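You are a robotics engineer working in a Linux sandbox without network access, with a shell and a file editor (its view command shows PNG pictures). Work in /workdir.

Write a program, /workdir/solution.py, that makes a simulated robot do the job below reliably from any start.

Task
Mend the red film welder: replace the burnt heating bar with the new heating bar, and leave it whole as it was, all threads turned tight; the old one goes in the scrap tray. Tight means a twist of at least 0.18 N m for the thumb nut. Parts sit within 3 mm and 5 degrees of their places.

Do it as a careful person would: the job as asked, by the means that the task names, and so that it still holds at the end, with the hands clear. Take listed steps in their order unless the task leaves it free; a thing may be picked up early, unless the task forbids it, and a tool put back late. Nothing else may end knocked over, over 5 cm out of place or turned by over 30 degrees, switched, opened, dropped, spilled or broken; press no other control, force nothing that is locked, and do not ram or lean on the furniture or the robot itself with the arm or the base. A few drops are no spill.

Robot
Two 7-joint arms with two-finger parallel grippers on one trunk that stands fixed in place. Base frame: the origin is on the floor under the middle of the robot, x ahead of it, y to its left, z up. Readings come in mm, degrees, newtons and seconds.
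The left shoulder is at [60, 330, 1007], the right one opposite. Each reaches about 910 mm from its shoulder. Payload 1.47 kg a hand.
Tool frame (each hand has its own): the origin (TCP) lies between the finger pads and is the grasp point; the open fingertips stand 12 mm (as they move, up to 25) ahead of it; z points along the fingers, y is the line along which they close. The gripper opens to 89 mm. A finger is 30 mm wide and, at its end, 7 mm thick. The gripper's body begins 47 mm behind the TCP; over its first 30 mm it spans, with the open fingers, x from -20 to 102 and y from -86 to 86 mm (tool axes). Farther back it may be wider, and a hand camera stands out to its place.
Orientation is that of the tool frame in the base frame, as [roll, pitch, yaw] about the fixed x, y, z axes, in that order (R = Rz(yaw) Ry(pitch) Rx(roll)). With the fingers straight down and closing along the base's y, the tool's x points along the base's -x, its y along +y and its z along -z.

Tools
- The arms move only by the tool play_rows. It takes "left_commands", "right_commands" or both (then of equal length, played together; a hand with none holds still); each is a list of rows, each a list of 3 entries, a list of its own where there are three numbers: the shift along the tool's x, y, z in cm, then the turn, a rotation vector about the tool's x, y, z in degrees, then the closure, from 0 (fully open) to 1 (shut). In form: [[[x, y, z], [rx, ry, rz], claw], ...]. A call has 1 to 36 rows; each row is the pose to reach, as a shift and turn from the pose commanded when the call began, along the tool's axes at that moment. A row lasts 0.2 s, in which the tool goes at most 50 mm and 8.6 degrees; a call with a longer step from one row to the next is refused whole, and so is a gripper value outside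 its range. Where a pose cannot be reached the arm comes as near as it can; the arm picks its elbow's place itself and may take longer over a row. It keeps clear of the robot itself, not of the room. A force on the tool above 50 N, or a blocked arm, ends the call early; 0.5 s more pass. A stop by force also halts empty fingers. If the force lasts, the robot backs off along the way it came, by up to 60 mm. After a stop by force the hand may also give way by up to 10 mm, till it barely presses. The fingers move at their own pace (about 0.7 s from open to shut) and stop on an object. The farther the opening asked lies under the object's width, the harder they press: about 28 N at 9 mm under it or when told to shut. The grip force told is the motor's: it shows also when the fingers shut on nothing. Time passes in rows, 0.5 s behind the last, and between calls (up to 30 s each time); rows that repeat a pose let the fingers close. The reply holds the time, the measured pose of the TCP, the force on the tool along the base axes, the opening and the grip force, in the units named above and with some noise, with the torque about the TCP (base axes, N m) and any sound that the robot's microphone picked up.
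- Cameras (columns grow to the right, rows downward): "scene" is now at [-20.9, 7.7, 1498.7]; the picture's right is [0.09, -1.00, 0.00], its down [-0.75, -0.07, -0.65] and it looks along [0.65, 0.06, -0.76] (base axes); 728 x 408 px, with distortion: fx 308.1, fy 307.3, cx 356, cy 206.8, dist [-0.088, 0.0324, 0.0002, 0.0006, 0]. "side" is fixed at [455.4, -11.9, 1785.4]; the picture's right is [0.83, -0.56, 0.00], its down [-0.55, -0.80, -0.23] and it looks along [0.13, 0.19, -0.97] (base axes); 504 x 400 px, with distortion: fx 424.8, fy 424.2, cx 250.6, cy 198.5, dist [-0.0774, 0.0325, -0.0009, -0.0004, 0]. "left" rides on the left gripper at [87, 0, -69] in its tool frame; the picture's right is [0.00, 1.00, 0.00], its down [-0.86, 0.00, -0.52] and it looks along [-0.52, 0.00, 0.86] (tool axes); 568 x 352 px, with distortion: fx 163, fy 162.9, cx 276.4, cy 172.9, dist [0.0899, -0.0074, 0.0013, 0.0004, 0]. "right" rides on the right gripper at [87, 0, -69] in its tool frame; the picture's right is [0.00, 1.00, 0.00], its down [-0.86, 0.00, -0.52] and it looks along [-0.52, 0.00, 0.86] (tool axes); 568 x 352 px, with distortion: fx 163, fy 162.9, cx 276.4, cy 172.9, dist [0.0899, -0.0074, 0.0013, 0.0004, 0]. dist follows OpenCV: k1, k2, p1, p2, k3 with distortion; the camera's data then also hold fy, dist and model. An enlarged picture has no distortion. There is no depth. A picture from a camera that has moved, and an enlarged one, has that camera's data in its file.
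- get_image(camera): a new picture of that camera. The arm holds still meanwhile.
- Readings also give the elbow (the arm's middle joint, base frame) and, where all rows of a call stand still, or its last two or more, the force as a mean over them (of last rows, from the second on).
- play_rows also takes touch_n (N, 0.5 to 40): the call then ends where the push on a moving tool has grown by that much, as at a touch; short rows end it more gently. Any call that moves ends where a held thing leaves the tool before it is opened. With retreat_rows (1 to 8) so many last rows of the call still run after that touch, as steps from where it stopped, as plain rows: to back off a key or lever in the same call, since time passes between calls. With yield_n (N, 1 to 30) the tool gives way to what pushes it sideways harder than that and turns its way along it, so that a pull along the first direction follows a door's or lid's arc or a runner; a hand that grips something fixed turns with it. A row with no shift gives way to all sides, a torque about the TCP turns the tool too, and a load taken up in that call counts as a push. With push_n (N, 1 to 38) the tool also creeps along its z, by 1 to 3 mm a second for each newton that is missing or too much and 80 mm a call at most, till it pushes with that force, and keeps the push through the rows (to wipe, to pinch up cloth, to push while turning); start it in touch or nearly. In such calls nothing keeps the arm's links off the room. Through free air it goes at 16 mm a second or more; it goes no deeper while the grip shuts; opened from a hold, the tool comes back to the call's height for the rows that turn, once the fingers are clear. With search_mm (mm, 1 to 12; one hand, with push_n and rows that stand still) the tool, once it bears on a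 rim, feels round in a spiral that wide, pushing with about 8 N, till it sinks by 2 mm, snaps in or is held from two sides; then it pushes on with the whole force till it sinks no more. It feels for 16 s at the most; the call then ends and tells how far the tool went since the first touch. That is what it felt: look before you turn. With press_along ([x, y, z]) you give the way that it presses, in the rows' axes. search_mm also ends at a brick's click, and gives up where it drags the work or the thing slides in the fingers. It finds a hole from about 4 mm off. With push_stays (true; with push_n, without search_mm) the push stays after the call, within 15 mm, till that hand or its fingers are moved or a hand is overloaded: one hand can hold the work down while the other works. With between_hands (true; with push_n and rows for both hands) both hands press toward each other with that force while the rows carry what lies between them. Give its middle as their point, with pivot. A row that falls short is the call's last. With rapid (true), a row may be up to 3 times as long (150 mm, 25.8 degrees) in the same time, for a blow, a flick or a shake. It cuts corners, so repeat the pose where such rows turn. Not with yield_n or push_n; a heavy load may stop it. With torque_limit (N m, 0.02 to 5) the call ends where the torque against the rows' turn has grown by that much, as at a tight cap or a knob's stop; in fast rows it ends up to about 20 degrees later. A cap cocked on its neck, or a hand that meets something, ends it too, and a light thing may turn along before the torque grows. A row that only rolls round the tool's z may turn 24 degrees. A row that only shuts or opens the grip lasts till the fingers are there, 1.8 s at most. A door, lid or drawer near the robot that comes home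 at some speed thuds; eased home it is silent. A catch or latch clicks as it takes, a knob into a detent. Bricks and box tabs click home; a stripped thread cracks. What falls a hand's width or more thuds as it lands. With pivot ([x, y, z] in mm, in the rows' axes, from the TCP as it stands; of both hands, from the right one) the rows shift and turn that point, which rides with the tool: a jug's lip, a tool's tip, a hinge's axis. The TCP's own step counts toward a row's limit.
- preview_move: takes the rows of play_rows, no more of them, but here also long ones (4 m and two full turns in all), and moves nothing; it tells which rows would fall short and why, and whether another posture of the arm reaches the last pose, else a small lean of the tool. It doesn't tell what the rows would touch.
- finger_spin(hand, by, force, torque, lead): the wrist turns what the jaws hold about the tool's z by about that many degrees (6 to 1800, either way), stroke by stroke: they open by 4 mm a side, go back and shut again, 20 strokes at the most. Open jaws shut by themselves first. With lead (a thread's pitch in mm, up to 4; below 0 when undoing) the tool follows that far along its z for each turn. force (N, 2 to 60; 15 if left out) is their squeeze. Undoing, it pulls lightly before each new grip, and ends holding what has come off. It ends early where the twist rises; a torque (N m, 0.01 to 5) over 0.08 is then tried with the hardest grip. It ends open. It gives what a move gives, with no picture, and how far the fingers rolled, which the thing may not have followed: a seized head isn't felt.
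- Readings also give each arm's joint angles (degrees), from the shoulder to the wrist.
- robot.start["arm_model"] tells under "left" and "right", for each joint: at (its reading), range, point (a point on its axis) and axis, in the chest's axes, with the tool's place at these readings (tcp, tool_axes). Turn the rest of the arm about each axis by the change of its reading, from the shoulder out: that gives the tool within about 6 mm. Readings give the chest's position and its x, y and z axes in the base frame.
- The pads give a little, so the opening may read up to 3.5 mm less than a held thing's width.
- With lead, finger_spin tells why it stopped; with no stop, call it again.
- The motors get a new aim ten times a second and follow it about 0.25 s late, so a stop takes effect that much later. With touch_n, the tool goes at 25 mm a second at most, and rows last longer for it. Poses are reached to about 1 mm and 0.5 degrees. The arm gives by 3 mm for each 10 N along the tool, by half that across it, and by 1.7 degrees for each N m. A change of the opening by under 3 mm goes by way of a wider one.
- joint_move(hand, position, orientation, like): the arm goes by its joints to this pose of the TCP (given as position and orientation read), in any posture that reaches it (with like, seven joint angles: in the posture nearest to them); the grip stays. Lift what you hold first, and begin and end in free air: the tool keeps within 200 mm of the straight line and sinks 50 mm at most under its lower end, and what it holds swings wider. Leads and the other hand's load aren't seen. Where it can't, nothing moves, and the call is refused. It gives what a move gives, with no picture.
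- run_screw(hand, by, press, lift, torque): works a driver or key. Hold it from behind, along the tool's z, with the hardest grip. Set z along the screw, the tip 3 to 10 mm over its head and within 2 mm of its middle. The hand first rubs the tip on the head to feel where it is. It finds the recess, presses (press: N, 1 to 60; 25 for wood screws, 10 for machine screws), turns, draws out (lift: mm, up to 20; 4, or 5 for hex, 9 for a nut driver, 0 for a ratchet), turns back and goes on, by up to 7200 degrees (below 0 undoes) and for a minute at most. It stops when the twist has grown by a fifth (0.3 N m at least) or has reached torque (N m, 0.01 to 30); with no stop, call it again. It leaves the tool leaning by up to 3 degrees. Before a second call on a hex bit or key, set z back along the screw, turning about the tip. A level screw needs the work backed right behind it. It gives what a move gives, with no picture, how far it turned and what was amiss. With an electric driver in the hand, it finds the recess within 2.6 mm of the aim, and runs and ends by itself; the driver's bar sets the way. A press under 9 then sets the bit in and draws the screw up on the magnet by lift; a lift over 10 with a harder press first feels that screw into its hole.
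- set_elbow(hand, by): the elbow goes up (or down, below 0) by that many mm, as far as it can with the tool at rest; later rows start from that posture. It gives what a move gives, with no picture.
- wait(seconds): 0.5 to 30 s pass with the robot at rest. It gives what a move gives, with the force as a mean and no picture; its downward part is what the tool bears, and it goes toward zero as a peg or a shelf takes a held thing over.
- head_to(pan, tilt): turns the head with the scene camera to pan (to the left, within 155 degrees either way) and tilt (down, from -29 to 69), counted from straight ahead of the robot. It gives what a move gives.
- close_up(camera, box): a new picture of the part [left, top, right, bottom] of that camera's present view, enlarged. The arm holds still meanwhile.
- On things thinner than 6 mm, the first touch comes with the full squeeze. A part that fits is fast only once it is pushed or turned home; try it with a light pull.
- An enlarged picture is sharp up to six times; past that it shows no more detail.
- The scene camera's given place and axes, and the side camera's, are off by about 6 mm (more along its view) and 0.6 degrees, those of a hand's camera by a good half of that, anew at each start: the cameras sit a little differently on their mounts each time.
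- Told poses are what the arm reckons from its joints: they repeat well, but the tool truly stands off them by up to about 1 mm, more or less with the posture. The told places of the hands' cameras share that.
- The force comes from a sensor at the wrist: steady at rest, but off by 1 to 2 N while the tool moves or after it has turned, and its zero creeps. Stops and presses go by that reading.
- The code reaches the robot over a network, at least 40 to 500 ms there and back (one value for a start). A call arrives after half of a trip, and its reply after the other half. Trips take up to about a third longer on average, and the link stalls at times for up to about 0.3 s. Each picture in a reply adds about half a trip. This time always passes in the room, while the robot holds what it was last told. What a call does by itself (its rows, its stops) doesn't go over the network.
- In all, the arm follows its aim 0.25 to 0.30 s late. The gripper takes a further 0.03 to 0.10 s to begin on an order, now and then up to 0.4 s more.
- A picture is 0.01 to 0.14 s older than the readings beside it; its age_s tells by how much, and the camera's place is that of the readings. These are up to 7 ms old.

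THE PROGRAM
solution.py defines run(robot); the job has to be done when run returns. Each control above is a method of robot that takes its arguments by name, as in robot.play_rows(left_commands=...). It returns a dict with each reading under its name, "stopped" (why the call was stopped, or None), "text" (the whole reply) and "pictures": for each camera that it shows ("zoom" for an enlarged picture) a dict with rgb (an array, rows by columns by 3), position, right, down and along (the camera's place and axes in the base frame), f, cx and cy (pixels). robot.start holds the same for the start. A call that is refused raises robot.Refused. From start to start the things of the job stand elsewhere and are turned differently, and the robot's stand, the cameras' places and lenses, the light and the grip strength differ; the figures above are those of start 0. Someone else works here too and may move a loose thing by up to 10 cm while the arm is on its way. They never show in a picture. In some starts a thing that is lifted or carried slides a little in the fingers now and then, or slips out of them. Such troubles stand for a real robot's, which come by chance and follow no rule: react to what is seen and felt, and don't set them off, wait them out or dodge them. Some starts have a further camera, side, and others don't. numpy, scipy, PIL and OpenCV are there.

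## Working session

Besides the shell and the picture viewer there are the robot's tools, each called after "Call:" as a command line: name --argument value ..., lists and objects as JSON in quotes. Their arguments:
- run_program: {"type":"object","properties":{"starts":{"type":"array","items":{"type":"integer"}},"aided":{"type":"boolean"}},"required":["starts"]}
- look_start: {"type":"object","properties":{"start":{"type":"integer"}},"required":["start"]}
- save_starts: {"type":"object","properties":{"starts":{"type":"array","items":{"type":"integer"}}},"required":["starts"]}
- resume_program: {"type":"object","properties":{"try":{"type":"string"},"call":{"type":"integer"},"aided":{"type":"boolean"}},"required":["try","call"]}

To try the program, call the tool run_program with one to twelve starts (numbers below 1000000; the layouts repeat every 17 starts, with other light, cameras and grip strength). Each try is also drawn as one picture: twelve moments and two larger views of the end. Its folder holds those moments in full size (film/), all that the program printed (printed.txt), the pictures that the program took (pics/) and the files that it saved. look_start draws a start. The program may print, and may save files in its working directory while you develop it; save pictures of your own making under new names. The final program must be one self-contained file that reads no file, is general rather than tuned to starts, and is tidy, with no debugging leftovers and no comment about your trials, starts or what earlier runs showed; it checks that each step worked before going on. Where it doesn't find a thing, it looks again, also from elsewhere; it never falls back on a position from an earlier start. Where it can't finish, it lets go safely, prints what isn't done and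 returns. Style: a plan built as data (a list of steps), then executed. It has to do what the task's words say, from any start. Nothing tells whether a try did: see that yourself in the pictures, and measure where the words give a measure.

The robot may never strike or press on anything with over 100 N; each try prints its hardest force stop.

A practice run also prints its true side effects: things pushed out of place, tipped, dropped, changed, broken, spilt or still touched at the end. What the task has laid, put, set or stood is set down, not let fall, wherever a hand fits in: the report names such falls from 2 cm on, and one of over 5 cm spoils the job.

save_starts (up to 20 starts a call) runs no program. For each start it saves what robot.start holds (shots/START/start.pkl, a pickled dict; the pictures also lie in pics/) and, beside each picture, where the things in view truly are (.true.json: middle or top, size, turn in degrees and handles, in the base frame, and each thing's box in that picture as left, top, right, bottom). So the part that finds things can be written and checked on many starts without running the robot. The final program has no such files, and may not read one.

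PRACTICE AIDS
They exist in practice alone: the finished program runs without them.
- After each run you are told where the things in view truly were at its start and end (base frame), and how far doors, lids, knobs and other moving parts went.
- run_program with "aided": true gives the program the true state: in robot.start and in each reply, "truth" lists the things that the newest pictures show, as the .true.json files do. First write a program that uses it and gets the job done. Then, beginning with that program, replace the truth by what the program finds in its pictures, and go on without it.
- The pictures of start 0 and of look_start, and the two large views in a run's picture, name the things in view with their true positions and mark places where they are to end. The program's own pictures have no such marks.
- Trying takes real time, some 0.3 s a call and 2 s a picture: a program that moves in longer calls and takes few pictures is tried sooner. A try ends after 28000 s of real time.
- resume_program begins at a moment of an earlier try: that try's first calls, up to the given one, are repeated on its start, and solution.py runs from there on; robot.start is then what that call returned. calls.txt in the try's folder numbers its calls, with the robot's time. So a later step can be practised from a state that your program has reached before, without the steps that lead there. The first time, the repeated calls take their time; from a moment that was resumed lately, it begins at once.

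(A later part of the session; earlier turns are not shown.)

```bash
cd /workdir; cat dev/p3_parts.py dev/p4_bench.py
```

```text
# ---------------------------------------------------------------- the things

BOARD_TOP, TABLE_TOP = 740.0, 730.0
BED_TOP, SLEEVE_TOP, STUD_TOP = 784.0, 799.7, 811.0
TRAY_FLOOR, TRAY_RIM, RAIL_TOP = 744.0, 765.0, 750.0
HOLE_X, PITCH, THREAD_TRAVEL = 95.0, 1.0, 6.0

# Shapes in frames that lie on the floor; the welder's is midway between its studs, with x away from the hinge.
GROUND = block(4000, 4000, 0, BOARD_TOP)
BOARD = block(880, 340, BOARD_TOP - 1, BOARD_TOP)
TRAY = block(260, 85, BOARD_TOP, TRAY_RIM)
TRAY_SHELL = ([block(260, 85, BOARD_TOP, TRAY_FLOOR)] + [block(260, 3, BOARD_TOP, TRAY_RIM, y=y) for y in (-41, 41)]
              + [block(3, 85, BOARD_TOP, TRAY_RIM, x=x) for x in (-128.5, 128.5)])
RAILS = [block(230, 10, BOARD_TOP, RAIL_TOP, y=y) for y in (-55, 55)]
WELDER_BASE = block(298, 74, 747, BED_TOP, x=-30)
WELDER_STACK = block(224, 28, BED_TOP, 798)
STACK_WITH_NUTS = block(224, 28, BED_TOP, 814)
STUDS = [block(6, 6, BED_TOP, STUD_TOP, x=x) for x in (-HOLE_X, HOLE_X)]
WELDER_HINGE = block(32, 44, 780, 831, x=-162)
ARM_FRAME = Fit(np.array([-162.0, 0.0, 825.0]), Rotation.from_euler('y', -112, degrees=True).as_matrix())
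WELDER_ARM = block(270, 34, -10, 12, x=130).on(ARM_FRAME)
ARM_PAD = block(160, 20, -22, -10, x=162).on(ARM_FRAME)
ARM_HANDLE = block(70, 30, 12, 24, x=228).on(ARM_FRAME)
UNDER_ARM = block(130, 40, TABLE_TOP, BED_TOP, x=-215)

NUT_MARK = Mark(polyline([14 * unit(30 * k)[:2] for k in range(13)], 1.8) + ring(3.3, 24, 1.3), 14.0, (0, 10, 20))
BAR_MARK = Mark(ring(3.8, 24) + polyline([(-18, 9), (12, 9), (12, -9), (-18, -9)], 2.0), 7.0)
COVER_MARK = Mark(ring(3.8, 24) + polyline([(-18, 13), (17, 13), (17, -13), (-18, -13)], 2.5), 8.0)
BED_END = (polyline([(-22, 15), (15, 15)], 3.0) + polyline([(15, 15), (15, -15)], 1.2)
           + polyline([(15, -15), (-22, -15)], 3.0)).on(level((0, 0), 0, BED_TOP - STUD_TOP))
STUD_IN_BED = Stud(BED_END, 3.0, thread=STUD_TOP - SLEEVE_TOP)
STUD_IN_BAR = replace(STUD_IN_BED, covers=(block(214, 18, BED_TOP - STUD_TOP, 792 - STUD_TOP, x=-HOLE_X),))
STUD_IN_COVER = replace(STUD_IN_BED, outline=COVER_MARK.outline.on(level((0, 0), 0, 800 - STUD_TOP)), firm=False)


@dataclass(eq=False)
class Part:
    """A loose part. Its frame lies in its top face; it lies on the 'welder' or the 'bench', in a 'hand' or is 'lost'."""
    name: str
    size: tuple
    mark: Mark
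    contrast: tuple
    seat: np.ndarray
    lies: str = 'welder'
    fit: Fit = None

    @property
    def is_nut(self):
        return self.mark is NUT_MARK

    @property
    def holes(self):
        return [level((0, 0), 0)] if self.is_nut else [level((HOLE_X, 0), 0), level((-HOLE_X, 0), 180)]

    @property
    def turns(self):
        """The turns about its upright that make no difference."""
        return [yaw_matrix(turn) for turn in range(0, 360 if self.is_nut else 1, 30)]

    @property
    def outline(self):
        if self.is_nut:
            return self.mark.outline
        return sum((self.mark.outline.on(hole) for hole in self.holes), rectangle(*self.size[:2], 6.0))

    @property
    def wire(self):
        length, width, height = self.size
        if self.is_nut:
            return prism([length / 2 * unit(angle)[:2] for angle in range(0, 360, 30)], height, [ring(3.3, 12)])
        corners = np.array([(1, 1), (-1, 1), (-1, -1), (1, -1)]) * [length / 2, width / 2]
        return prism(corners, height, [ring(3.8, 12).on(hole) for hole in self.holes])

    @property
    def box(self):
        return block(*self.size[:2], -self.size[2], 0)

    @property
    def bottom(self):
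        return self.box.on(self.fit).corners()[:, 2].min()

    def rims(self, fit, more):
        return np.vstack([self.mark.rim(hole.on(fit).position, more) for hole in self.holes])

    def balls(self, fit):
        length, width, height = self.size
        centres = [(x, 0, -height / 2) for x in np.linspace(-1, 1, 1 if self.is_nut else 13) * (length - width) / 2]
        return np.column_stack([fit.place(centres), np.full(len(centres), width / 2 + 1)])

    def hold(self, turn, along, lean):
        """Where the part lies in the tool's frame when the fingertips take it just above its underside."""
        from_corner = FINGER_HALF_WIDTH - 0.3 * abs(lean)
        above = (1.8 if self.is_nut else 0.8) + from_corner * math.sin(math.radians(abs(lean)))
        pose = pose_with([-0.3 * lean, 0, TIP], np.array([along, 0, above - self.size[2]]), turn, lean)
        return level((0, 0), 0).within(frame_of(pose))

    def holds(self, fit):
        """The ways to hold the part when it lies at the fit, as (cost, hold). The hand may roll where there is room below."""
        turns, alongs = ((15,), (0,)) if self.is_nut else ((0, 180), (0, -20, 20, -40, 40, -70, 70))
        hollow = not self.is_nut and BOARD_TOP + 6 < fit.position[2] - self.size[2] < BED_TOP - 6
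        rolls = (0, -6, 6, -12, 12, -18, 18) if hollow else (0,)
        return [(0.5 * abs(along) + 60 * (abs(along) > 40) + 1.5 * abs(lean) + 2.5 * abs(roll),
                 self.rolled(self.hold(turn, along, lean), roll))
                for turn, along, lean, roll in itertools.product(turns, alongs, (0, -10, 10, -20, 20, 30), rolls)]

    def rolled(self, fit, roll):
        """The fit turned about the middle line of the part's underside."""
        return fit.moved([0, 0, -self.size[2], roll, 0, 0]).moved([0, 0, self.size[2], 0, 0, 0])


def fallen_poses(part, near, floors, count):
    """Many ways in which a part may have come to rest about a place: flat, on its side or leaning."""
    random = np.random.default_rng(0)

    def either(*choices):
        return np.choose(random.integers(len(choices), size=count), [random.uniform(*choice, count) for choice in choices])

    if part.is_nut:
        shifts, turns = (14, 14), [either((0, 360)), np.zeros(count), either((0, 0), (90, 90), (0, 90))]
    else:
        shifts = (35, 20)
        turns = [random.normal(0, 3, count), either((0, 0), (-22, 22)), either((0, 0), (0, 0), (90, 90), (-45, 45), (-90, 90))]
    axes = near.axes @ Rotation.from_euler('ZYX', np.column_stack(turns), degrees=True).as_matrix()
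    centres = FLAT * near.place(random.uniform(-1, 1, (count, 3)) * [*shifts, 0])
    centres[:, 2] = np.abs(axes[:, 2]) @ part.box.half + random.choice(floors, count)
    return centres + axes[:, :, 2] * part.size[2] / 2, axes


def find_block(view, shade, box, near, within, step=4, margin=20.0):
    """A first guess at a block's frame, from its colour."""
    chart = Map(view, FLAT * near + UP * box.centre[2], within + box.half[0] + margin, max(4.0, box.half[0] / 60))
    fit = match_patch(chart, shade(chart.rgb), 2 * box.half[:2], range(0, 180, step), margin, within)
    return level(fit.position, fit.yaw)


def find_welder(view, near, within, yaw=None):
    """The arm tells the ends apart; where the heading is known it counts for little."""
    base, shade = find_block(view, redness, WELDER_BASE, near, within), redness(view.rgb)
    yaws = (base.yaw, base.yaw + 180) if yaw is None else (yaw + wrap(base.yaw - yaw, 180),)
    starts = [level(base.position - WELDER_BASE.centre[0] * unit(turn), turn) for turn in yaws]
    starts += [] if yaw is None else [level(near, yaw)]
    shape = [(WELDER_BASE, 1), (WELDER_STACK, 0), (WELDER_ARM, 1 if yaw is None else 0.1), (ARM_PAD, 0), (ARM_HANDLE, 0)]
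    return max((fit_shape(view, shade, shape, start) for start in starts), key=lambda fit: fit.support * fit.seen)


def find_tray(view, near, within):
    return fit_shape(view, yellowness(view.rgb), [(TRAY, 1)], find_block(view, yellowness, TRAY, near, within))


def find_board(view, near):
    return fit_shape(view, warmth(view.rgb), [(BOARD, 1)], find_block(view, warmth, BOARD, near, 330, 3, 35.0))


def find_rails(view, bar):
    chart = Map(view, FLAT * bar.position + UP * (RAIL_TOP - 3), 230.0, 2.0)
    light = chart.tones[..., 1]
    groove = ramp(cv2.morphologyEx(light, cv2.MORPH_BLACKHAT, np.ones((13, 13))), 0.05, 0.25)
    rails = match_patch(chart, groove, (150, 10), bar.yaw + 90 + np.arange(-20, 21, 2), 10, 120, pair=110)
    return Fit(FLAT * rails.position, rails.axes, rails.support)


def search_part(view, part, near, within, top):
    """Likely places of a part that lies flat with its top at this height, the best first."""
    centre = FLAT * near + UP * top
    chart = Map(view, centre, within + part.outline.radius, max(1.5, within / 180, 0.8 / view.scale_at(centre)))
    if not chart.valid.any():
        return []
    shade = ramp(chart.standing_out(part.contrast, 70), 0.06, 0.2)
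    spots = ramp(np.abs(chart.standing_out((0, 1, 0), 15)), 0.04, 0.25)
    angles = np.arange(0, 1 if part.is_nut else 180, 2)
    places = [match_patch(chart, shade, part.size[:2], angles, 10, within)]
    if not part.is_nut:
        places.append(match_patch(chart, spots, (5, 5), angles, 3, within, pair=2 * HOLE_X).moved([0, 0, 0, 0, 0, 90]))
    places += match_outline(chart, part.outline, angles[::2], within, 1.2, 0.08, 4, 12)
    fits = [fit_outline([view], part.outline, place, np.array([5, 5, 1, 0, 0, 3]), (4.0, 2.0, 1.0)) for place in places]
    for fit in fits:
        face = chart.mean(shade, part.box.on(fit).distance(chart.points) < 1.5)
        aparts = [np.linalg.norm(chart.points - hole.on(fit).position, axis=-1) for hole in part.holes]
        holes = np.mean([chart.mean(spots, apart < 3) - chart.mean(spots, np.abs(apart - 6.5) < 1.5) for apart in aparts])
        fit.support = (fit.support + 0.5 * face + 0.7 * ramp(holes, 0, 0.6)) / 2.2 * min(fit.seen + 0.3, 1)
    return sorted(fits, key=lambda fit: -fit.support)


# ---------------------------------------------------------------- the bench, and where the hands can work on it

HOVER = 40.0
TRAVEL_HEIGHT = 866.0
NUT_GAP = 37.0
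RELAY_COST, RELAY_SPOTS = 30.0, 16


@dataclass
class Carry:
    """A planned grasp with the place it leads to; in a relay that is a place from which the part is taken anew."""
    cost: float
    hand: Hand = None
    hold: Fit = None
    target: Fit = None
    relay: bool = False


@dataclass
class Strokes:
    """How a nut is turned: by which hand, with what lean, and between which headings."""
    cost: float
    hand: Hand
    lean: float
    low: float
    high: float


class Bench:
    """What is known of the things on the bench."""

    def __init__(self):
        self.board = self.welder = self.tray = self.rails = None
        self.inner_nut = Part('thumb nut at the hinge', (28, 28, 14), NUT_MARK, (1, 0, -1), np.array([-HOLE_X, 0, 814]))
        self.outer_nut = Part('outer thumb nut', (28, 28, 14), NUT_MARK, (1, 0, -1), np.array([HOLE_X, 0, 814]))
        self.cover = Part('bar cover', (224, 26, 8), COVER_MARK, (-1, 0, 1), np.array([0, 0, 800]))
        self.old_bar = Part('burnt heating bar', (214, 18, 8), BAR_MARK, (-1, 0, 0), np.array([0, 0, 792]))
        self.new_bar = Part('new heating bar', (214, 18, 8), BAR_MARK, (0, 0, 1), np.array([0, 0, 792]), 'lost')
        self.nuts = [self.inner_nut, self.outer_nut]
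        self.parts = self.nuts + [self.cover, self.old_bar, self.new_bar]
        self.kept = {}

    def seat(self, part):
        """Where a part comes to rest on the studs; for a nut that is where the thread begins."""
        return Fit(self.welder.place(part.seat + UP * THREAD_TRAVEL * part.is_nut), self.welder.axes)

    def off_studs(self, part, fit):
        """How far a part's holes are beside their studs."""
        studs = [hole.on(self.seat(part)).position for hole in part.holes]
        return max(min(flat_distance(hole.on(fit).position, stud) for stud in studs) for hole in part.holes)

    def put(self, part, fit):
        """Note where a part lies, now that no hand has it."""
        seat = self.seat(part).position
        if self.off_studs(part, fit) < 3 and part.seat[2] - 3 < fit.position[2] < seat[2] + 3:
            part.fit, part.lies = level(seat, fit.yaw, np.clip(fit.position[2], part.seat[2], seat[2])), 'welder'
            return
        part.fit, part.lies = fit, 'bench'
        flat = level(fit.position, fit.yaw, self.floor_under(part, fit) + part.size[2])
        if fit.tilt < 2.5 and abs(fit.position[2] - flat.position[2]) < 3:
            part.fit = flat

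    def floor_under(self, part, fit):
        """The height of what a part would come down on."""
        centres = FLAT * part.balls(fit)[:, :3]
        return max(box.top for box in self.solids(part) if box.top < STUD_TOP and box.distance(centres + UP * box.centre[2]).min() < 5)

    def is_aside(self, part):
        centres = part.balls(part.fit)[:, :3]
        return part.lies == 'bench' and part.bottom < RAIL_TOP + 2 and WELDER_BASE.on(self.welder).distance(centres).min() > 20

    def is_in_tray(self, part):
        corners = part.box.on(part.fit).corners()
        return part.lies == 'bench' and TRAY.on(self.tray).distance(corners).max() < 2

    def set_welder(self, welder):
        for part in self.parts:
            if part.lies == 'welder':
                part.fit = (part.fit.within(self.welder) if part.fit else Fit(part.seat, np.eye(3))).on(welder)
        self.welder = welder

    def stud_mark(self, nut):
        """What shows on top of a nut's stud, and where in the welder's frame."""
        outward = bearing(nut.seat)
        if nut.lies == 'welder':
            return NUT_MARK, level(nut.seat, outward, nut.fit.position[2])
        on_bar = 'welder' in (self.old_bar.lies, self.new_bar.lies)
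        mark = STUD_IN_COVER if self.cover.lies == 'welder' else STUD_IN_BAR if on_bar else STUD_IN_BED
        return mark, level(nut.seat, outward, STUD_TOP)

    def solids(self, without=None):
        """All that stands and lies about, but for the studs."""
        boxes = [GROUND] + [box.on(self.welder) for box in (WELDER_BASE, WELDER_HINGE, WELDER_ARM, ARM_PAD, ARM_HANDLE)]
        boxes += [box.on(self.tray) for box in TRAY_SHELL] + [box.on(self.rails) for box in RAILS if self.rails]
        return boxes + [part.box.on(part.fit) for part in self.parts if part is not without and part.lies in ('bench', 'welder')]

    def boxes(self, without=None, stack=True):
        """What the hands must not run into."""
        return self.solids(without) + [box.on(self.welder) for box in STUDS + [STACK_WITH_NUTS] * stack]

    def strain(self, hand, part, holds, fits, gap):
        """The poses for the holds with the part at the fits, and a cost for each: endless where it can't be used."""
        poses = hand.poses_for(holds, fits)
        above, high = raised(poses, HOVER), poses.copy()
        high[:, 2] = np.maximum(above[:, 2], TRAVEL_HEIGHT)
        reach = np.minimum(hand.spare_reach(poses), hand.spare_reach(high))
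        room, usable = np.zeros(len(poses)), reach > 4
        under_tips = np.array([[hold.local(UP * TIP)[0], 0, -part.size[2]] for hold in holds])
        floors = np.round([fit.position[2] for fit in fits] + np.sum([fit.axes[2] for fit in fits] * under_tips, axis=1))
        for floor in set(floors[usable]):
            these = usable & (floors == floor)
            boxes = [box for box in self.boxes(part, stack=bool(floor < BED_TOP - 6)) if box.top > floor + 2]
            room[these] = np.min([hand.clearance(at[these], boxes, gap, NO_LOAD) for at in (poses, above, high)], axis=0)
        cost = np.maximum(0, 20 - reach) + 2 * np.maximum(0, 25 - room) + 0.03 * np.abs(poses[:, 3] - hand.azimuth(poses))
        return poses, np.where(room > 4, cost, np.inf)

    def choose(self, hand, part, hold, options):
        """The cheapest of some options (fit, cost), as (cost, pose, fit)."""
        if not options:
            return np.inf, None, None
        fits, costs = zip(*[(Fit(fit.position, fit.axes @ turn), cost) for fit, cost in options for turn in part.turns])
        poses, strains = self.strain(hand, part, [hold], fits, part.size[1] + 12)
        best = np.argmin(strains + costs)
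        return strains[best] + costs[best], poses[best], fits[best]

    def grasps(self, part, hands, source):
        """The ways to take a part from the source, as carries without a target, the cheapest first."""
        costs, holds = zip(*part.holds(source))
        grasps = []
        for hand in hands:
            strains = np.min([self.strain(hand, part, holds, [Fit(source.position, source.axes @ turn)], part.size[1] + 12)[1]
                              for turn in part.turns], axis=0)
            grasps += [Carry(cost + 15 * (not hand.calibrated), hand, hold)
                       for cost, hold in zip(strains + costs, holds) if np.isfinite(cost)]
        return sorted(grasps, key=lambda grasp: grasp.cost)

    def seat_options(self, part):
        """A part goes back with its ends as they lie; turned end for end only where it must."""
        seat = self.seat(part)
        return [(seat, 0.0), (seat.moved([0, 0, 0, 0, 0, 180]), 150.0)]

    def tray_options(self, part):
        return [(part.rolled(level(self.tray.place([x, y, 0]), self.tray.yaw + turn, TRAY_FLOOR + part.size[2]), roll),
                 0.5 * abs(x) + 0.5 * abs(y) + 1.2 * abs(roll))
                for turn in (0, 180) for x in (0, -7, 7) for y in (0, -9, 9, -18, 18) for roll in range(-32, 33, 8)]

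    def free_options(self, part, hands, count=100):
        """Free places on the board or across the rails that all these hands may reach, the best first."""
        along = self.welder.yaw + wrap(self.board.yaw - self.welder.yaw, 180)
        step = 20 if part.is_nut else 15
        grid = self.board.place([(x, y, BOARD_TOP) for x in range(-420, 421, step) for y in range(-150, 151, step)])
        layers = [(grid, yaw) for yaw in ([along] if part.is_nut else along + np.arange(-90, 90, 15))]
        if self.rails and not part.is_nut:
            grid = self.rails.place([(x, y, RAIL_TOP) for x in range(-50, 51, 10) for y in range(-30, 31, 10)])
            layers.append((grid, along + wrap(self.rails.yaw + 90 - along, 180)))
        boxes = self.boxes(part) + [TRAY.on(self.tray)]
        kept = [other.box.on(fit) for other, fit in self.kept.items() if part in self.parts[:3] and other is not part]
        options = []
        for grid, yaw in layers:
            balls = part.balls(level((0, 0), yaw, part.size[2]))
            spots = grid[:, None] + balls[:, :3]
            inside = (BOARD.half[:2] - np.abs(self.board.local(spots)[..., :2])).min(axis=-1) + 5
            near = [inside] + [box.distance(spots) for box in boxes if box.top > grid[0, 2] + 1]
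            room = (np.min(near, axis=0) - balls[:, 3]).min(axis=1)
            far = np.max([np.linalg.norm((grid - hand.shoulder)[:, :2], axis=1) for hand in hands], axis=0)
            cost = (0.08 * np.linalg.norm((grid - self.welder.position)[:, :2], axis=1) + 2 * np.maximum(0, 40 - room)
                    + 0.7 * np.maximum(0, far - 670) + 0.2 * abs(yaw - along))
            cost += 0.8 * np.maximum(0, 110 - UNDER_ARM.on(self.welder).distance(grid))
            for box in kept:
                cost += 6 * np.maximum(0, 35 - (box.distance(spots) - balls[:, 3]).min(axis=1))
            options += [(cost[k], grid[k], yaw) for k in np.flatnonzero((room > 12) & (far < 820))]
        options.sort(key=lambda option: option[0])
        return [(level(place, yaw + turn, place[2] + part.size[2]), cost + 0.3 * turn)
                for cost, place, yaw in options[:count] for turn in ((0,) if part.is_nut else (0, 180))]

    def parking_options(self, part, hands):
        return [option for hand in hands for option in self.free_options(part, [hand], 250 if part.is_nut else 80)]

    def plan_carry(self, part, grasps, targets, limit=np.inf):
        """The cheapest way, below a limit, to take a part with one of the grasps to one of the targets."""
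        best, least = Carry(limit), min((cost for _, cost in targets), default=np.inf)
        for grasp in grasps:
            if grasp.cost + least >= best.cost:
                break
            cost, _, target = self.choose(grasp.hand, part, grasp.hold, targets)
            if grasp.cost + cost < best.cost:
                best = Carry(grasp.cost + cost, grasp.hand, grasp.hold, target)
        return best

    def plan_fetch(self, part, hands, targets):
        """The first carry of a part toward a target.

        Where that is easier, the part is first set down between the hands and then taken anew.
        """
        grasps = self.grasps(part, hands, part.fit)
        best = self.plan_carry(part, grasps, targets)
        if not grasps or best.cost < RELAY_COST + 30:
            return best
        spots = self.free_options(part, hands, 30) + [spot for hand in hands for spot in self.free_options(part, [hand], 3)]
        for spot, cost in sorted(spots, key=lambda option: option[1])[:RELAY_SPOTS]:
            first = self.plan_carry(part, grasps, [(spot, cost + RELAY_COST)], best.cost)
            if first.hand:
                second = self.plan_carry(part, self.grasps(part, hands, spot), targets, best.cost - first.cost)
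                if second.hand:
                    best = Carry(first.cost + second.cost, first.hand, first.hold, spot, relay=True)
        return best

    def keep_room(self, hands):
        """Keep places for the long parts that are still to be moved, so that others are not laid there."""
        self.kept = {}
        for bar, targets in ((self.new_bar, self.seat_options), (self.old_bar, self.tray_options)):
            carry = self.plan_fetch(bar, hands, targets(bar))
            if carry.relay:
                self.kept[bar] = carry.target
        cover = self.cover
        carry = self.plan_carry(cover, self.grasps(cover, hands, cover.fit), self.parking_options(cover, hands))
        if carry.hand:
            self.kept[cover] = carry.target

    def plan_strokes(self, nut, hands):
        """The best way to turn a nut on its stud."""
        plans = []
        for hand, lean in itertools.product(hands, (0, 8, 14, 20, 26, 32, 38)):
            place = self.welder.place(nut.seat)
            headings = hand.azimuth(place) + np.arange(-135, 136, 5)
            fits = [level(place, heading - 15, place[2]) for heading in headings]
            poses, strains = self.strain(hand, nut, [nut.hold(15, 0, lean)], fits, NUT_GAP)
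            runs, count = ndimage.label(np.isfinite(strains) & (hand.spare_reach(raised(poses, 6)) > 12))
            for run in (headings[runs == k + 1] for k in range(count)):
                if np.ptp(run) >= 90:
                    cost = 7000 / (np.ptp(run) - 30) + 40 * (lean > 0) + 2 * lean + 45 * (not hand.calibrated)
                    plans.append(Strokes(cost, hand, lean, run[0], run[-1]))
        if not plans:
            raise Trouble(f'no hand can turn the {nut.name}')
        return min(plans, key=lambda plan: plan.cost)

    def viewpoint(self, hand, points, wish, gap, room=12.0):
        """The pose nearest to the wished one from which the hand's camera sees the points."""
        shifts = (0, -20, 20, -40, 40, -70, 70, -110, 110, -160, 160)
        changes = np.array(list(itertools.product(shifts, shifts, (0, 25, 60, 110), (0, -20, 20, -45, 45), (0, 15))), float)
        costs = np.linalg.norm(changes * [1, 1, 1.3, 1.2, 2.5], axis=1)
        poses = wish + np.column_stack([changes[:, :3] @ yaw_matrix(wish[3]).T, changes[:, 3:], np.zeros(len(changes))])
        boxes = self.boxes()
        for batch in np.array_split(poses[np.argsort(costs, kind='stable')], 12):
            batch = batch[(hand.spare_reach(batch) > 5) & hand.sees(batch, points, gap)]
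            if len(batch):
                batch = batch[hand.clearance(batch, boxes, gap) > room]
            if len(batch):
                return batch[0]
        raise NoView(f'the {hand.name} hand cannot get a view')
```

```bash
cd /workdir; sed -n 1,360p dev/p5_job.py
```

```text
# ---------------------------------------------------------------- the work

SURE = 0.6
ATTEMPTS = 6
THREAD_TURN = THREAD_TRAVEL * 360 / PITCH
SNUG_TWIST, TIGHT_TWIST, AIMED_TWIST, HARDEST_TWIST = 0.16, 0.18, 0.26, 0.55
HEAD_TURNS = [(0, 0), (25, 0), (-25, 0), (0, -12), (55, 0), (-55, 0), (100, 0), (-100, 0)]
CALIBRATION_LOOKS = [(-110, (0, 0, 55)), (-60, (85, 50, 75)), (0, (0, 0, 55)), (0, (60, -70, 120)),
                     (60, (90, -30, 65)), (110, (0, 0, 55))]


def found(fit):
    return fit.support > SURE and fit.seen > 0.7


class Job:
    """The steps of the repair and the skills they are made of."""

    def __init__(self, robot):
        self.robot, self.bench = robot, Bench()
        self.hands = [Hand(robot, 'left'), Hand(robot, 'right')]
        self.scene_welder = None

    # Moving.

    def check_move(self, hand, stopped=None):
        part = hand.held
        if part and hand.gap < part.size[1] - 6:
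            part.fit, part.lies, hand.held = hand.hold.on(hand.frame), 'lost', None
            raise Trouble(f'the {part.name} slipped out of the fingers')
        if stopped:
            raise Trouble(f'the {hand.name} hand was stopped: {stopped}')

    def shift(self, hand, *waypoints, **options):
        """A move that nothing should stop."""
        self.check_move(hand, hand.move(*waypoints, **options))

    def feel(self, hand, pose, step, force=3.0):
        """A move that ends at a touch. Tells whether there was one."""
        stopped = hand.move(pose, step=step, touch_n=force)
        self.check_move(hand)
        return bool(stopped)

    def go(self, hand, pose, gap=None):
        """Through free air to a pose, with the other hand out of the way."""
        for other in self.hands:
            if other is not hand:
                self.park(other)
        self.travel(hand, pose, gap)

    def park(self, hand):
        if flat_distance(hand.aim, hand.rest) > 30:
            self.travel(hand, hand.rest, None)

    def travel(self, hand, pose, gap):
        gap = hand.opening if gap is None or hand.held else gap
        way = hand.route(pose, self.bench.boxes(), TRAVEL_HEIGHT, max(gap, hand.gap))
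        pace = dict(step=32.0) if hand.held else dict(step=65.0, turn=16.0, rapid=True)
        self.check_move(hand, hand.glide(*way, gap=gap, **pace))

    def go_to_see(self, hand, points, wish, gap):
        gap = hand.gap if hand.held else gap
        self.go(hand, self.bench.viewpoint(hand, points, wish, gap, 10 if hand.calibrated else 18), gap)

    def hands_for(self, place):
        """The hands, the nearer one first."""
        return sorted(self.hands, key=lambda hand: flat_distance(hand.shoulder, place) + 60 * (not hand.calibrated))

    # Finding things from afar.

    def draw_back(self):
        """Bring both hands in toward the robot, clear of the bench and of the head camera's view."""
        for hand in self.hands:
            near = at_height(hand.aim, max(hand.aim[2], hand.rest[2]))
            near[0] = min(near[0], hand.rest[0])
            self.shift(hand, near, hand.rest, gap=FULL_GAP, step=65.0, turn=16.0, rapid=True)

    def scene_picture(self):
        return View(self.robot.get_image(camera='scene')['pictures']['scene'])

    def scene_close_up(self, whole, points):
        return View(self.robot.close_up(camera='scene', box=whole.box_round(points))['pictures']['zoom'])

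    def find_furniture(self):
        """Find welder, board and tray with the head camera, turning it until they are seen. Returns the picture."""
        bench, (pan, tilt) = self.bench, self.hands[0].reply['head pan, tilt']
        for aside, down in HEAD_TURNS:
            if aside or down:
                self.robot.head_to(pan=float(np.clip(pan + aside, -150, 150)), tilt=tilt + down)
            whole = self.scene_picture()
            welder = find_welder(whole, whole.position + unit(bearing(whole.axes[:, 2])) * 700, 650)
            if welder.support < 0.45 or welder.seen < 0.9:
                continue
            around = block(1000, 460, BOARD_TOP, 900).on(find_board(whole, welder.position))
            view = self.scene_close_up(whole, around.corners())
            welder, board = find_welder(view, welder.position, 60, welder.yaw), find_board(view, welder.position)
            tray = find_tray(view, board.position, 450)
            if min(welder.support, board.support, tray.support) > 0.45:
                bench.set_welder(welder)
                bench.board, bench.tray, self.scene_welder = board, tray, welder
                return view
        raise Trouble('welder, board and tray are not all to be seen')

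    def leave_out_known(self, view, part):
        """Hide the welder's arm and the parts that could be taken for this one."""
        bench = self.bench
        for box in [WELDER_ARM.on(bench.welder)] + [other.box.on(other.fit) for other in bench.parts if other is not part
                                                    and other.lies != 'lost' and other.is_nut == part.is_nut]:
            view.hide(box.corners())
        return view

    def scene_guesses(self, part, floor):
        """Places where the head camera sees something like the part, the best first."""
        bench, top, whole = self.bench, floor + part.size[2], self.scene_picture()
        view = self.leave_out_known(self.scene_close_up(whole, BOARD.on(bench.board).corners()), part)
        view.keep(BOARD.on(bench.board).corners(0.98) + UP * (top - BOARD_TOP))
        view.hide(TRAY.on(bench.tray).corners(1.05))
        view.hide(WELDER_BASE.on(bench.welder).corners())
        fits = []
        for rough in search_part(view, part, bench.board.position, 440, top)[:2]:
            close = self.scene_close_up(whole, block(380, 380, floor, top).on(level(rough.position, 0)).corners())
            fits += search_part(self.leave_out_known(close, part), part, rough.position, 70, top)[:1]
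        return sorted(fits, key=lambda fit: -fit.support)

    # Finding things closely, with a hand's camera.

    @staticmethod
    def sight(hand, mark, guess, within):
        edges = guess.place(mark.edges(guess.local(hand.eye.on(hand.frame).position)).points)
        view = hand.look(np.vstack([edges + (within + 2) * unit(angle) for angle in range(0, 360, 90)]))
        return view, mark.find(view, guess, within)

    def look_from_above(self, hand, points, height=190.0, beyond=0.0):
        place = points.mean(axis=0)
        wish, gap = pose_with([65 - beyond, 0, height], place, hand.azimuth(place)), hand.gap if hand.held else FULL_GAP
        self.go(hand, self.bench.viewpoint(hand, points, wish, gap, 35), gap)
        return hand.look()

    def sight_welder(self, hand, nuts, guess, within, freedom):
        """Take the welder's place from close-ups of these nuts' studs. Tells whether they showed and agreed."""
        bench, sightings, fits = self.bench, [], []
        for mark, at in map(bench.stud_mark, nuts):
            view, fit = self.sight(hand, mark, at.on(guess), within)
            if not found(fit):
                return False
            sightings, fits = sightings + [(at.position, view, fit.position)], fits + [fit]
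        welder, miss = fit_sightings(sightings, guess, freedom)
        if miss > 0.8:
            return False
        bench.set_welder(level(welder.position, welder.yaw))
        for nut, fit in zip(nuts, fits):
            if nut.lies == 'welder':
                nut.fit = Fit(nut.fit.position, fit.axes)
        return True

    def refind_welder(self, hand):
        """Find the welder from high above. Its colour only gives hints: a place counts where both studs show."""
        known = self.bench.welder
        for height, beyond in ((150, 20), (200, 70), (230, -30)):
            view = self.look_from_above(hand, known.place([(x, 0, BED_TOP) for x in (-130, 119)]), height, beyond)
            hint = find_welder(view, known.position, 150, known.yaw)
            for guess in [known] + [hint.moved([along, 0, 0, 0, 0, 0]) for along in (0, 40, -40, 80)]:
                if self.sight_welder(hand, self.bench.nuts, guess, 25, np.array([20, 20, 3, 0, 0, 5])):
                    return
        raise Trouble('the welder is not where it was')

    def locate_welder(self, hand, nuts, wish):
        """Find the welder closely, by the tops of these nuts' studs, from about the wished pose."""
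        bench = self.bench
        freedom = np.array([20, 20, 1, 0, 0, 5] if len(nuts) > 1 else [20, 20, 0, 0, 0, 0])
        for within in (5, 14, 14):
            before = bench.welder
            rims = [mark.rim(at.on(before).position, 5) for mark, at in map(bench.stud_mark, nuts)]
            self.go_to_see(hand, np.vstack(rims), wish, 60.0)
            if self.sight_welder(hand, nuts, before, within, freedom):
                return
            if within > 5:
                self.refind_welder(hand)
                wish = np.append(bench.welder.place(before.local(wish[:3])), wish[3:])
        raise Trouble('the studs cannot be made out')

    def measure_lying(self, hand, part, within):
        """A part's place from close-ups of its holes, or None."""
        sights = [self.sight(hand, part.mark, hole.on(part.fit), within) for hole in part.holes]
        if not all(found(fit) for _, fit in sights):
            return None
        if part.is_nut:
            return sights[0][1]
        sightings = [(hole.position, view, seen.position) for hole, (view, seen) in zip(part.holes, sights)]
        rough = fit_sightings(sightings, part.fit, np.array([15, 15, 0.3, 0, 0, 10]))[0]
        fit = fit_outline([view for view, _ in sights], part.outline, rough, np.array([2, 2, 0.3, 0, 0, 2]), (0.8, 0.5))
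        return fit if fit.support > SURE else None

    def measure_held(self, hand):
        """See how the part now lies in the fingers. It slides down most easily, and one picture shows depth poorly."""
        part = hand.held
        views = [hand.look(block(60, 50, -10, 0).on(hole.on(hand.hold.on(hand.frame))).corners(), at_load=True)
                 for hole in part.holes]
        guess = hand.hold.on(hand.frame)
        spread = np.array([2, 2, 3, 3, 3, 10] if part.is_nut else [4, 0.3, 2.5, 8, 2.5, 0.2])
        steps = np.random.default_rng(0).normal(size=(2000, 6)) * spread
        seen = search_pose(views, part.wire, *stirred(guess.position, guess.axes, steps))
        sightings = [(hole.position, view, hole.on(seen).position) for hole, view in zip(part.holes, views)
                     if view.shows(view.project(hole.on(seen).position[None]))[0]]
        if seen.support > SURE and sightings:
            leaning = Rotation.align_vectors(seen.axes[:, 2], guess.axes[:, 2])[0]
            if leaning.magnitude() > math.radians(6 if part.is_nut else 2):
                guess = Fit(guess.position, leaning.as_matrix() @ guess.axes)
            freedom = np.array([0.8, 0.8, 3, 0, 0, 0] if part.is_nut else [0.8, 0.8, 3, 0, 2, 0.5])
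            hand.hold = fit_sightings(sightings, guess, freedom)[0].within(hand.frame)

    def measure_in_space(self, hand, part, guess):
        """From three sides: the place of a part that may lie at any height and tilt, or None."""
        bench, views = self.bench, []
        around = block(part.size[0] + 60, part.size[1] + 50, -20, 20).on(guess)
        for spot in ([20, -60, 105], [85, 0, 105], [20, 60, 105]):
            self.go_to_see(hand, part.rims(guess, 12), pose_with(spot, guess.position, hand.azimuth(guess.position)), FULL_GAP)
            views.append(hand.look(around.corners()))
            views[-1].hide(WELDER_ARM.on(bench.welder).corners())
        solids = [box for box in bench.solids(part) if box.distance(part.balls(guess)[:, :3] * FLAT + UP * box.top).min() < 50]
        floors = [bench.floor_under(part, guess)] * 3 + [box.top for box in solids if box.top < STUD_TOP] + [STUD_TOP]

        def possible(positions, axes):
            cores = positions[:, None] + np.einsum('nij,mj->nmi', axes, part.balls(ORIGIN)[::4, :3])
            return np.min([box.distance(cores).min(axis=1) for box in solids], axis=0) > -1

        fit = search_pose(views, part.wire, *fallen_poses(part, guess, floors, 20000), possible)
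        return fit if fit.support > SURE and fit.seen > 0.4 else None

    def guesses(self, part):
        """Places where a part may be: near its last place or below it, then anywhere on the board."""
        bench, last = self.bench, part.fit
        below = level(last.position, last.yaw, bench.floor_under(part, last) + part.size[2])
        board = [bench.board.place([x, 0, 0]) for x in (-330, -110, 110, 330)]
        if bench.off_studs(part, below) < 10:
            yield below
        for place in [last.position] + sorted(board, key=lambda place: flat_distance(place, last.position)):
            view = self.look_from_above(self.hands_for(place)[0], (FLAT * place + UP * TRAY_RIM)[None], 200, 30)
            self.leave_out_known(view, part)
            fits = [fit for floor in (BOARD_TOP + 2, TRAY_RIM, BED_TOP + 6)
                    for fit in search_part(view, part, place, 200, floor + part.size[2])[:3] if fit.support > 0.35]
            fits.sort(key=lambda fit: -fit.support)
            apart = [fit for k, fit in enumerate(fits) if all(flat_distance(fit.position, other.position) > 15 for other in fits[:k])]
            yield from (level(fit.position, fit.yaw, fit.position[2]) for fit in apart[:3])
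            if place is last.position:
                yield below

    def refind(self, part):
        part.lies = 'lost'
        for guess in self.guesses(part):
            for hand in self.hands_for(guess.position):
                with contextlib.suppress(NoView):
                    fit = self.measure_in_space(hand, part, guess)
                    if fit:
                        return self.bench.put(part, fit.moved([0, 0, 0, 0, 0, 180 * (abs(wrap(fit.yaw - part.fit.yaw)) > 90)]))
                    break
        raise Trouble(f'the {part.name} is not to be seen')

    def whereabouts(self, part):
        if part.lies == 'lost':
            self.refind(part)
        return part.lies

    def locate_part(self, hand, part, wish, within=12):
        """Find a loose part from about the wished pose. Tells whether it lies where it was thought to."""
        self.go_to_see(hand, part.rims(part.fit, within - 9), wish, 60.0)
        fit = self.measure_lying(hand, part, within)
        if fit:
            part.fit = fit
        else:
            self.refind(part)
        return bool(fit)

    def calibrate(self, hand, part):
        """Learn how a hand's camera sits, by looking from all round at the welder's studs or at a part's holes."""
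        bench = self.bench
        if part.lies == 'welder':
            self.refind_welder(hand)
            marks, frame = [bench.stud_mark(nut) for nut in bench.nuts], bench.welder
        else:
            if not self.locate_part(hand, part, pose_with([45, 0, 90], part.fit.position, hand.azimuth(part.fit.position)), 20):
                return
            marks, frame = [(part.mark, hole) for hole in part.holes], part.fit
        main, at = min(marks, key=lambda pair: flat_distance(pair[1].on(frame).position, hand.shoulder))
        sightings, misses = [], []
        for turn, spot in sorted(CALIBRATION_LOOKS, key=lambda look: look[0] * hand.side):
            place = at.on(frame).position
            self.go_to_see(hand, main.rim(place, 8), pose_with(spot, place, hand.azimuth(place) + turn), 70.0)
            for mark, hole in marks:
                if hand.sees(hand.pose[None], mark.rim(hole.on(frame).position, 3), hand.gap)[0]:
                    view, fit = self.sight(hand, mark, hole.on(frame), 8 if len(sightings) > 4 else 20)
                    sightings += [(hole.position, view, fit.position)] * found(fit)
            if sightings:
                hand.camera_fix, frame, misses = solve_camera(sightings, frame)
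        good = sum(miss < 0.5 for miss in misses)
        if good < 5 or good < len(misses) - 2:
            hand.camera_fix = np.zeros(6)
            raise Trouble(f'the pictures of the {hand.name} camera do not agree')
        hand.calibrated = True
        if part.lies == 'welder':
            self.correct_survey(frame)
        else:
            part.fit = frame

    def correct_survey(self, welder):
        """The head camera is off by about the same for all that it saw."""
        bench, seen = self.bench, self.scene_welder
        bench.set_welder(welder)
        if seen and flat_distance(welder.position, seen.position) < 40:
            for fit in filter(None, (bench.board, bench.tray, bench.rails, bench.new_bar.fit)):
                fit.position = fit.position + FLAT * (welder.position - seen.position)
        self.scene_welder = None

    # Taking and setting down.

    def take(self, hand, part, pose, gap):
        """Go down round a part and shut the fingers on it."""
        self.go(hand, raised(pose, HOVER), gap)
        if self.feel(hand, pose, 5, 6.0) and hand.pose[2] > pose[2] + 2:
            self.shift(hand, raised(pose, HOVER))
            raise Trouble(f'the fingers met something beside the {part.name}')
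        hand.settle(at_height(pose, max(pose[2], hand.aim[2])), 0.9)
        hand.set_gap(0)
        if abs(hand.gap - part.size[1] + 1) > 3.5:
            hand.set_gap(gap)
            self.shift(hand, raised(pose, HOVER))
            raise Trouble(f'the fingers did not get the {part.name}')

    def pick(self, hand, part, hold):
        """Lift a part. Tells False where the grasp has to be planned anew."""
        bench = self.bench
        if not hand.calibrated:
            self.calibrate(hand, part)
            return False
        wish = raised(bench.choose(hand, part, hold, [(part.fit, 0.0)])[1], HOVER)
        if part.lies == 'welder':
            self.locate_welder(hand, bench.nuts, wish)
        elif not self.locate_part(hand, part, wish):
            return False
        cost, pose, _ = bench.choose(hand, part, hold, [(part.fit, 0.0)])
        if not np.isfinite(cost):
            return False
        self.take(hand, part, pose, part.size[1] + 16)
        self.lift(hand, part, hold)
        return True

    def lift(self, hand, part, hold):
        hand.held, hand.hold, part.lies = part, hold, 'hand'
        top = raised(hand.aim, HOVER)
        self.shift(hand, raised(top, -8), step=4)
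        self.shift(hand, top)

    def lower(self, hand, pose):
        """Lower a held part to about the pose, until it bears. Tells how far above the pose that was."""
        if not self.feel(hand, raised(pose, 4), 5, 5.0) and not self.feel(hand, raised(pose, -3), 0.8):
            self.feel(hand, raised(pose, -14), 1.2)
        return hand.pose[2] - pose[2]
```

```bash
cd /workdir; sed -n 360,680p dev/p5_job.py
```

```text
    def release(self, hand, fit):
        """Let go of the held part, which stays at the fit."""
        part, hand.held = hand.held, None
        self.bench.put(part, fit)
        hand.set_gap(part.size[1] + 12)
        self.shift(hand, raised(hand.aim, HOVER), step=15)

    def set_down(self, hand, options):
        """Set the held part down at the best of some places."""
        bench, part = self.bench, hand.held
        for _ in range(4):
            cost, pose, target = bench.choose(hand, part, hand.hold, options)
            if not np.isfinite(cost):
                break
            self.go(hand, raised(pose, HOVER))
            self.measure_held(hand)
            pose = hand.poses_for([hand.hold], [target])[0]
            self.shift(hand, raised(pose, HOVER - 10))
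            if self.lower(hand, pose) < 6:
                fit = hand.hold.on(hand.frame)
                return self.release(hand, level(fit.position, fit.yaw, min(target.position[2], fit.position[2] + 2)))
            options = [option for option in options if flat_distance(option[0].position, target.position) > 30]
            self.shift(hand, raised(pose, HOVER))
        raise Trouble(f'there is nowhere to set the {part.name} down')

    def holder(self, part):
        return next((hand for hand in self.hands if hand.held is part), None)

    def fetch(self, part, targets):
        """Get a part into a hand that can take it to one of the places that targets() gives."""
        bench = self.bench
        for _ in range(8):
            if self.holder(part):
                return self.holder(part)
            carry = bench.plan_fetch(part, self.hands, targets())
            if not carry.hand:
                raise Trouble(f'the {part.name} is out of reach')
            if self.pick(carry.hand, part, carry.hold) and carry.relay:
                self.set_down(carry.hand, [(carry.target, 0.0)] + bench.free_options(part, self.hands, 30))
        raise Trouble(f'the {part.name} could not be picked up')

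    def slide_on(self, hand, pose):
        """Lower the held part over the studs to the pose; where it catches, feel for the holes. Tells whether it is on."""
        for searches_left in (2, 1, 0):
            self.feel(hand, at_height(hand.aim, pose[2] - 3), 1.0)
            if hand.pose[2] < pose[2] + (2.5 if hand.held.is_nut else 7.5):
                self.measure_held(hand)
                return self.bench.off_studs(hand.held, hand.hold.on(hand.frame)) < 2.5
            if searches_left:
                hand.search(2.5)
        return False

    # The nuts.

    def turning_pose(self, nut, lean, heading, top):
        """The pose at which the fingers hold a nut on its stud, with its top at this height."""
        return pose_with(nut.hold(15, 0, lean).position, FLAT * self.bench.seat(nut).position + UP * top, heading, lean)

    def stroke(self, way, nut, by, pace, press=0.0, **options):
        """Turn the held nut about its stud, following the thread. Returns the angle turned and whether a twist ended it."""
        hand, lean = way.hand, way.lean
        first, top = hand.aim[3], frame_of(hand.aim).place(nut.hold(15, 0, lean).position)[2]
        pace, turns = min(pace, 8.3) if lean else pace, [0.0]
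        while turns[-1] < abs(by):
            left = abs(by) - turns[-1]
            turns.append(turns[-1] + min(pace, 5.0 * len(turns), left, max(5.0, 0.6 * left)))
        stopped = hand.play([self.turning_pose(nut, lean, first + turn, top - press + turn * PITCH / 360)
                             for turn in np.sign(by) * np.array(turns[1:])], **options)
        turned = hand.aim[3] - first
        height = np.clip(nut.fit.position[2] + turned * PITCH / 360, nut.seat[2], nut.seat[2] + THREAD_TRAVEL)
        nut.fit = level(nut.fit.position, nut.fit.yaw + turned, height)
        if stopped and 'torque' not in stopped:
            raise Trouble(f'turning the {nut.name} was stopped: {stopped}')
        return abs(turned), bool(stopped)

    def regrip(self, way, nut, heading):
        """Open, swing back round the nut to a heading, and shut again."""
        hand = way.hand
        headings = np.linspace(hand.aim[3], heading, 2 + int(abs(heading - hand.aim[3]) / (8.3 if way.lean else 23.5)))
        poses = [self.turning_pose(nut, way.lean, at, nut.fit.position[2]) for at in headings[1:]]
        stopped = hand.play([hand.aim] + poses + [poses[-1]] * 2, [NUT_GAP] * (len(poses) + 2) + [0.0])
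        if stopped or abs(hand.gap - nut.size[1] + 1) > 3.5:
            raise Trouble(f'the fingers lost the {nut.name}')

    @staticmethod
    def on_flats(nut, heading, sense):
        """The first heading from this one on, going in this sense, at which the fingers meet the nut's flats."""
        return heading + sense * ((sense * (nut.fit.yaw + 15 - heading)) % 30)

    def holds_fast(self, hand):
        """Pull lightly: a nut on its thread holds the hand back."""
        start, height = hand.aim.copy(), hand.pose[2]
        self.shift(hand, raised(start, 1.6), step=0.8, rest=2)
        fast = hand.pose[2] - height < 0.9
        if fast:
            self.shift(hand, start)
        return fast

    def grip_on_stud(self, nut, sense):
        """Take hold of a nut that sits on its stud, at the start of a stroke in this sense."""
        bench = self.bench
        way = bench.plan_strokes(nut, self.hands)
        if not way.hand.calibrated:
            self.calibrate(way.hand, nut)
            way = bench.plan_strokes(nut, [way.hand])
        start, top = way.low if sense > 0 else way.high, nut.fit.position[2]
        self.locate_welder(way.hand, [nut], self.turning_pose(nut, way.lean, start + 15 * sense, top + HOVER))
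        self.take(way.hand, nut, self.turning_pose(nut, way.lean, self.on_flats(nut, start, sense), top), 42.0)
        return way

    def unscrew(self, nut):
        way = self.grip_on_stud(nut, 1)
        first, total = way.hand.aim[3], (nut.fit.position[2] - nut.seat[2]) * 360 / PITCH
        while total < 2.5 * THREAD_TURN:
            total += self.stroke(way, nut, 30 * ((way.high - first) // 30), 23.5)[0]
            if total > THREAD_TURN + 40 and not self.holds_fast(way.hand):
                return self.lift(way.hand, nut, nut.hold(15, 0, way.lean))
            self.regrip(way, nut, first)
        raise Trouble(f'the {nut.name} does not come off')

    def nut_turned(self, hand, nut, since):
        """Open the fingers and see how far the nut has gone down from this heading."""
        hand.set_gap(NUT_GAP + 6)
        _, fit = self.sight(hand, NUT_MARK, nut.fit, 3)
        if fit.support > SURE:
            nut.fit = level(nut.fit.position, fit.yaw, nut.fit.position[2])
        return wrap(since - nut.fit.yaw, 30)

    def tighten(self, way, nut):
        """Turn a nut against its seat in short strokes, until it stands up to their twist. Tells whether it does."""
        hand, twists = way.hand, []
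        self.nut_turned(hand, nut, 0)
        for _ in range(7):
            before, idle = nut.fit.yaw, hand.twist
            self.regrip(way, nut, self.on_flats(nut, np.clip(hand.aim[3] + 15, way.low + 45, way.high), -1))
            self.stroke(way, nut, -9, 3.0, torque_limit=HARDEST_TWIST)
            twists.append(hand.twist - idle)
            if self.nut_turned(hand, nut, before) < 3 and twists[-1] > AIMED_TWIST:
                return True
            if len(twists) > 1 and max(twists[-2:]) < 0.1:
                return False
        return np.median(twists[-3:]) > TIGHT_TWIST

    def run_down(self, nut):
        """Turn a nut down its thread until it is tight, and let go."""
        way, total = self.grip_on_stud(nut, -1), 0.0
        hand = way.hand
        while total < 1.8 * THREAD_TURN:
            turned, snug = self.stroke(way, nut, -30 * ((hand.aim[3] - way.low) // 30), 12.0, 0.7 * (total < 900),
                                       torque_limit=SNUG_TWIST)
            total += turned
            if snug and self.tighten(way, nut):
                hand.set_gap(NUT_GAP + 6)
                self.shift(hand, raised(hand.aim, HOVER), step=15)
                return hand
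            self.regrip(way, nut, self.on_flats(nut, way.high, -1))
        raise Trouble(f'the {nut.name} does not get tight')

    # The steps.

    def survey(self):
        bench, bar = self.bench, self.bench.new_bar
        self.draw_back()
        view = self.find_furniture()
        guesses = self.scene_guesses(bar, RAIL_TOP)
        if guesses and guesses[0].support > 0.5:
            bench.put(bar, level(guesses[0].position, guesses[0].yaw, RAIL_TOP + bar.size[2]))
        else:
            bar.fit = level(bench.board.position, bench.board.yaw)
            self.refind(bar)
        bar.fit = level(bar.fit.position, bench.welder.yaw + wrap(bar.fit.yaw - bench.welder.yaw, 180), bar.fit.position[2])
        rails = find_rails(view, bar.fit)
        bench.rails = rails if rails.support > 0.15 else None

    def prepare(self):
        bench = self.bench
        self.calibrate(bench.plan_strokes(bench.outer_nut, self.hands).hand, bench.outer_nut)
        bench.keep_room(self.hands)

    def lay_aside(self, part):
        bench = self.bench
        if self.whereabouts(part) == 'welder' and part.is_nut:
            self.unscrew(part)
        if not bench.is_aside(part):
            hand = self.fetch(part, lambda: bench.parking_options(part, self.hands))
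            self.set_down(hand, bench.parking_options(part, [hand]))

    def locate_tray(self, hand):
        bench = self.bench
        for height in (130, 190, 160):
            view = self.look_from_above(hand, bench.tray.place([(x, 0, TRAY_RIM) for x in (-130, 130)]), height)
            tray = find_tray(view, bench.tray.position, 140)
            if tray.support > 0.6:
                bench.tray, moved = tray, flat_distance(tray.position, bench.tray.position)
                if moved < 20:
                    return
        raise Trouble('the scrap tray is not to be seen')

    def scrap(self, part):
        bench = self.bench
        if self.whereabouts(part) != 'bench' or not bench.is_in_tray(part):
            hand = self.fetch(part, lambda: bench.tray_options(part))
            self.locate_tray(hand)
            self.set_down(hand, bench.tray_options(part))
            self.locate_part(hand, part, raised(hand.aim, 30), 16)
        if not bench.is_in_tray(part):
            raise Trouble(f'the {part.name} does not lie in the tray')

    def seat_pose(self, hand):
        part = hand.held
        cost, pose, _ = self.bench.choose(hand, part, hand.hold, self.bench.seat_options(part))
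        if not np.isfinite(cost):
            self.lay_aside(part)
            raise Trouble(f'the {part.name} has to be taken hold of anew')
        return pose

    def fit_on_studs(self, part):
        bench = self.bench
        if self.whereabouts(part) == 'welder':
            return
        hand = self.fetch(part, lambda: bench.seat_options(part))
        clear = STUD_TOP + part.size[2] - bench.seat(part).position[2]
        for _ in range(3):
            self.locate_welder(hand, [part] if part.is_nut else bench.nuts, raised(self.seat_pose(hand), clear + 18))
            self.measure_held(hand)
            pose = self.seat_pose(hand)
            self.go(hand, raised(pose, clear + 16))
            self.check_move(hand, hand.glide(raised(pose, clear + 3), step=6))
            hand.settle(raised(pose, clear + 3))
            if self.slide_on(hand, pose):
                return self.release(hand, Fit(bench.seat(part).position, hand.hold.on(hand.frame).axes))
            self.shift(hand, at_height(hand.aim, pose[2] + clear + 18), step=5)
        self.lay_aside(part)
        raise Trouble(f'the {part.name} does not go over the studs')

    def screw_on(self, nut):
        self.fit_on_studs(nut)
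        hand = self.run_down(nut)
        fit = self.measure_in_space(hand, nut, nut.fit)
        if fit and fit.position[2] > nut.seat[2] + 2.5:
            self.bench.put(nut, fit)
            self.unscrew(nut)
            raise Trouble(f'the {nut.name} jammed above its seat')

    def clear_hands(self):
        for hand in self.hands:
            self.park(hand)

    # After a trouble.

    def attempt(self, name, action, *arguments):
        """Tells whether the action went through."""
        try:
            action(*arguments)
        except (Trouble, self.robot.Refused) as trouble:
            print(f'{name}: {trouble}')
            return False
        return True

    def persist(self, name, action, *parts):
        """Do a step; it begins each time from where things then are. Tells whether it got done."""
        for _ in range(ATTEMPTS):
            if self.attempt(name, action, *parts):
                return True
            self.attempt('back off', self.recover)
        return False

    def recover(self):
        """Bring the hands up out of the work."""
        for hand in self.hands:
            if not hand.held and hand.opening < NUT_GAP:
                hand.set_gap(NUT_GAP)
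            if hand.aim[2] < TRAVEL_HEIGHT:
                self.shift(hand, at_height(hand.aim, TRAVEL_HEIGHT), step=8)

    def put_down_anyhow(self, hand):
        """Set down what a hand holds: at a free place, or else right where it is."""
        with contextlib.suppress(Trouble):
            self.set_down(hand, self.bench.parking_options(hand.held, [hand]))
        if hand.held:
            self.feel(hand, at_height(hand.aim, TABLE_TOP), 3.0, 4.0)
            self.release(hand, hand.hold.on(hand.frame))

    def give_up(self):
        for hand in self.hands:
            if hand.held:
                self.attempt('set down what is held', self.put_down_anyhow, hand)
        if self.bench.welder:
            self.attempt('take the hands clear', self.clear_hands)


def make_plan(job):
    """The steps in their order: (name, action, parts)."""
    bench = job.bench
    return [
        ('look over the bench', job.survey, ()),
        ('look closely at the welder', job.prepare, ()),
        ('take off the outer thumb nut', job.lay_aside, (bench.outer_nut,)),
        ('take off the thumb nut at the hinge', job.lay_aside, (bench.inner_nut,)),
        ('take off the bar cover', job.lay_aside, (bench.cover,)),
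        ('put the burnt heating bar in the scrap tray', job.scrap, (bench.old_bar,)),
        ('fit the new heating bar', job.fit_on_studs, (bench.new_bar,)),
        ('fit the bar cover', job.fit_on_studs, (bench.cover,)),
        ('screw on the thumb nut at the hinge', job.screw_on, (bench.inner_nut,)),
        ('screw on the outer thumb nut', job.screw_on, (bench.outer_nut,)),
        ('take the hands clear', job.clear_hands, ()),
    ]


def run(robot):
    job = Job(robot)
    plan = make_plan(job)
    for number, (name, action, parts) in enumerate(plan):
        if not job.persist(name, action, *parts):
            job.give_up()
            print('Not done: ' + '; '.join(name for name, _, _ in plan[number:]))
            return
    print('The welder is mended.')
```

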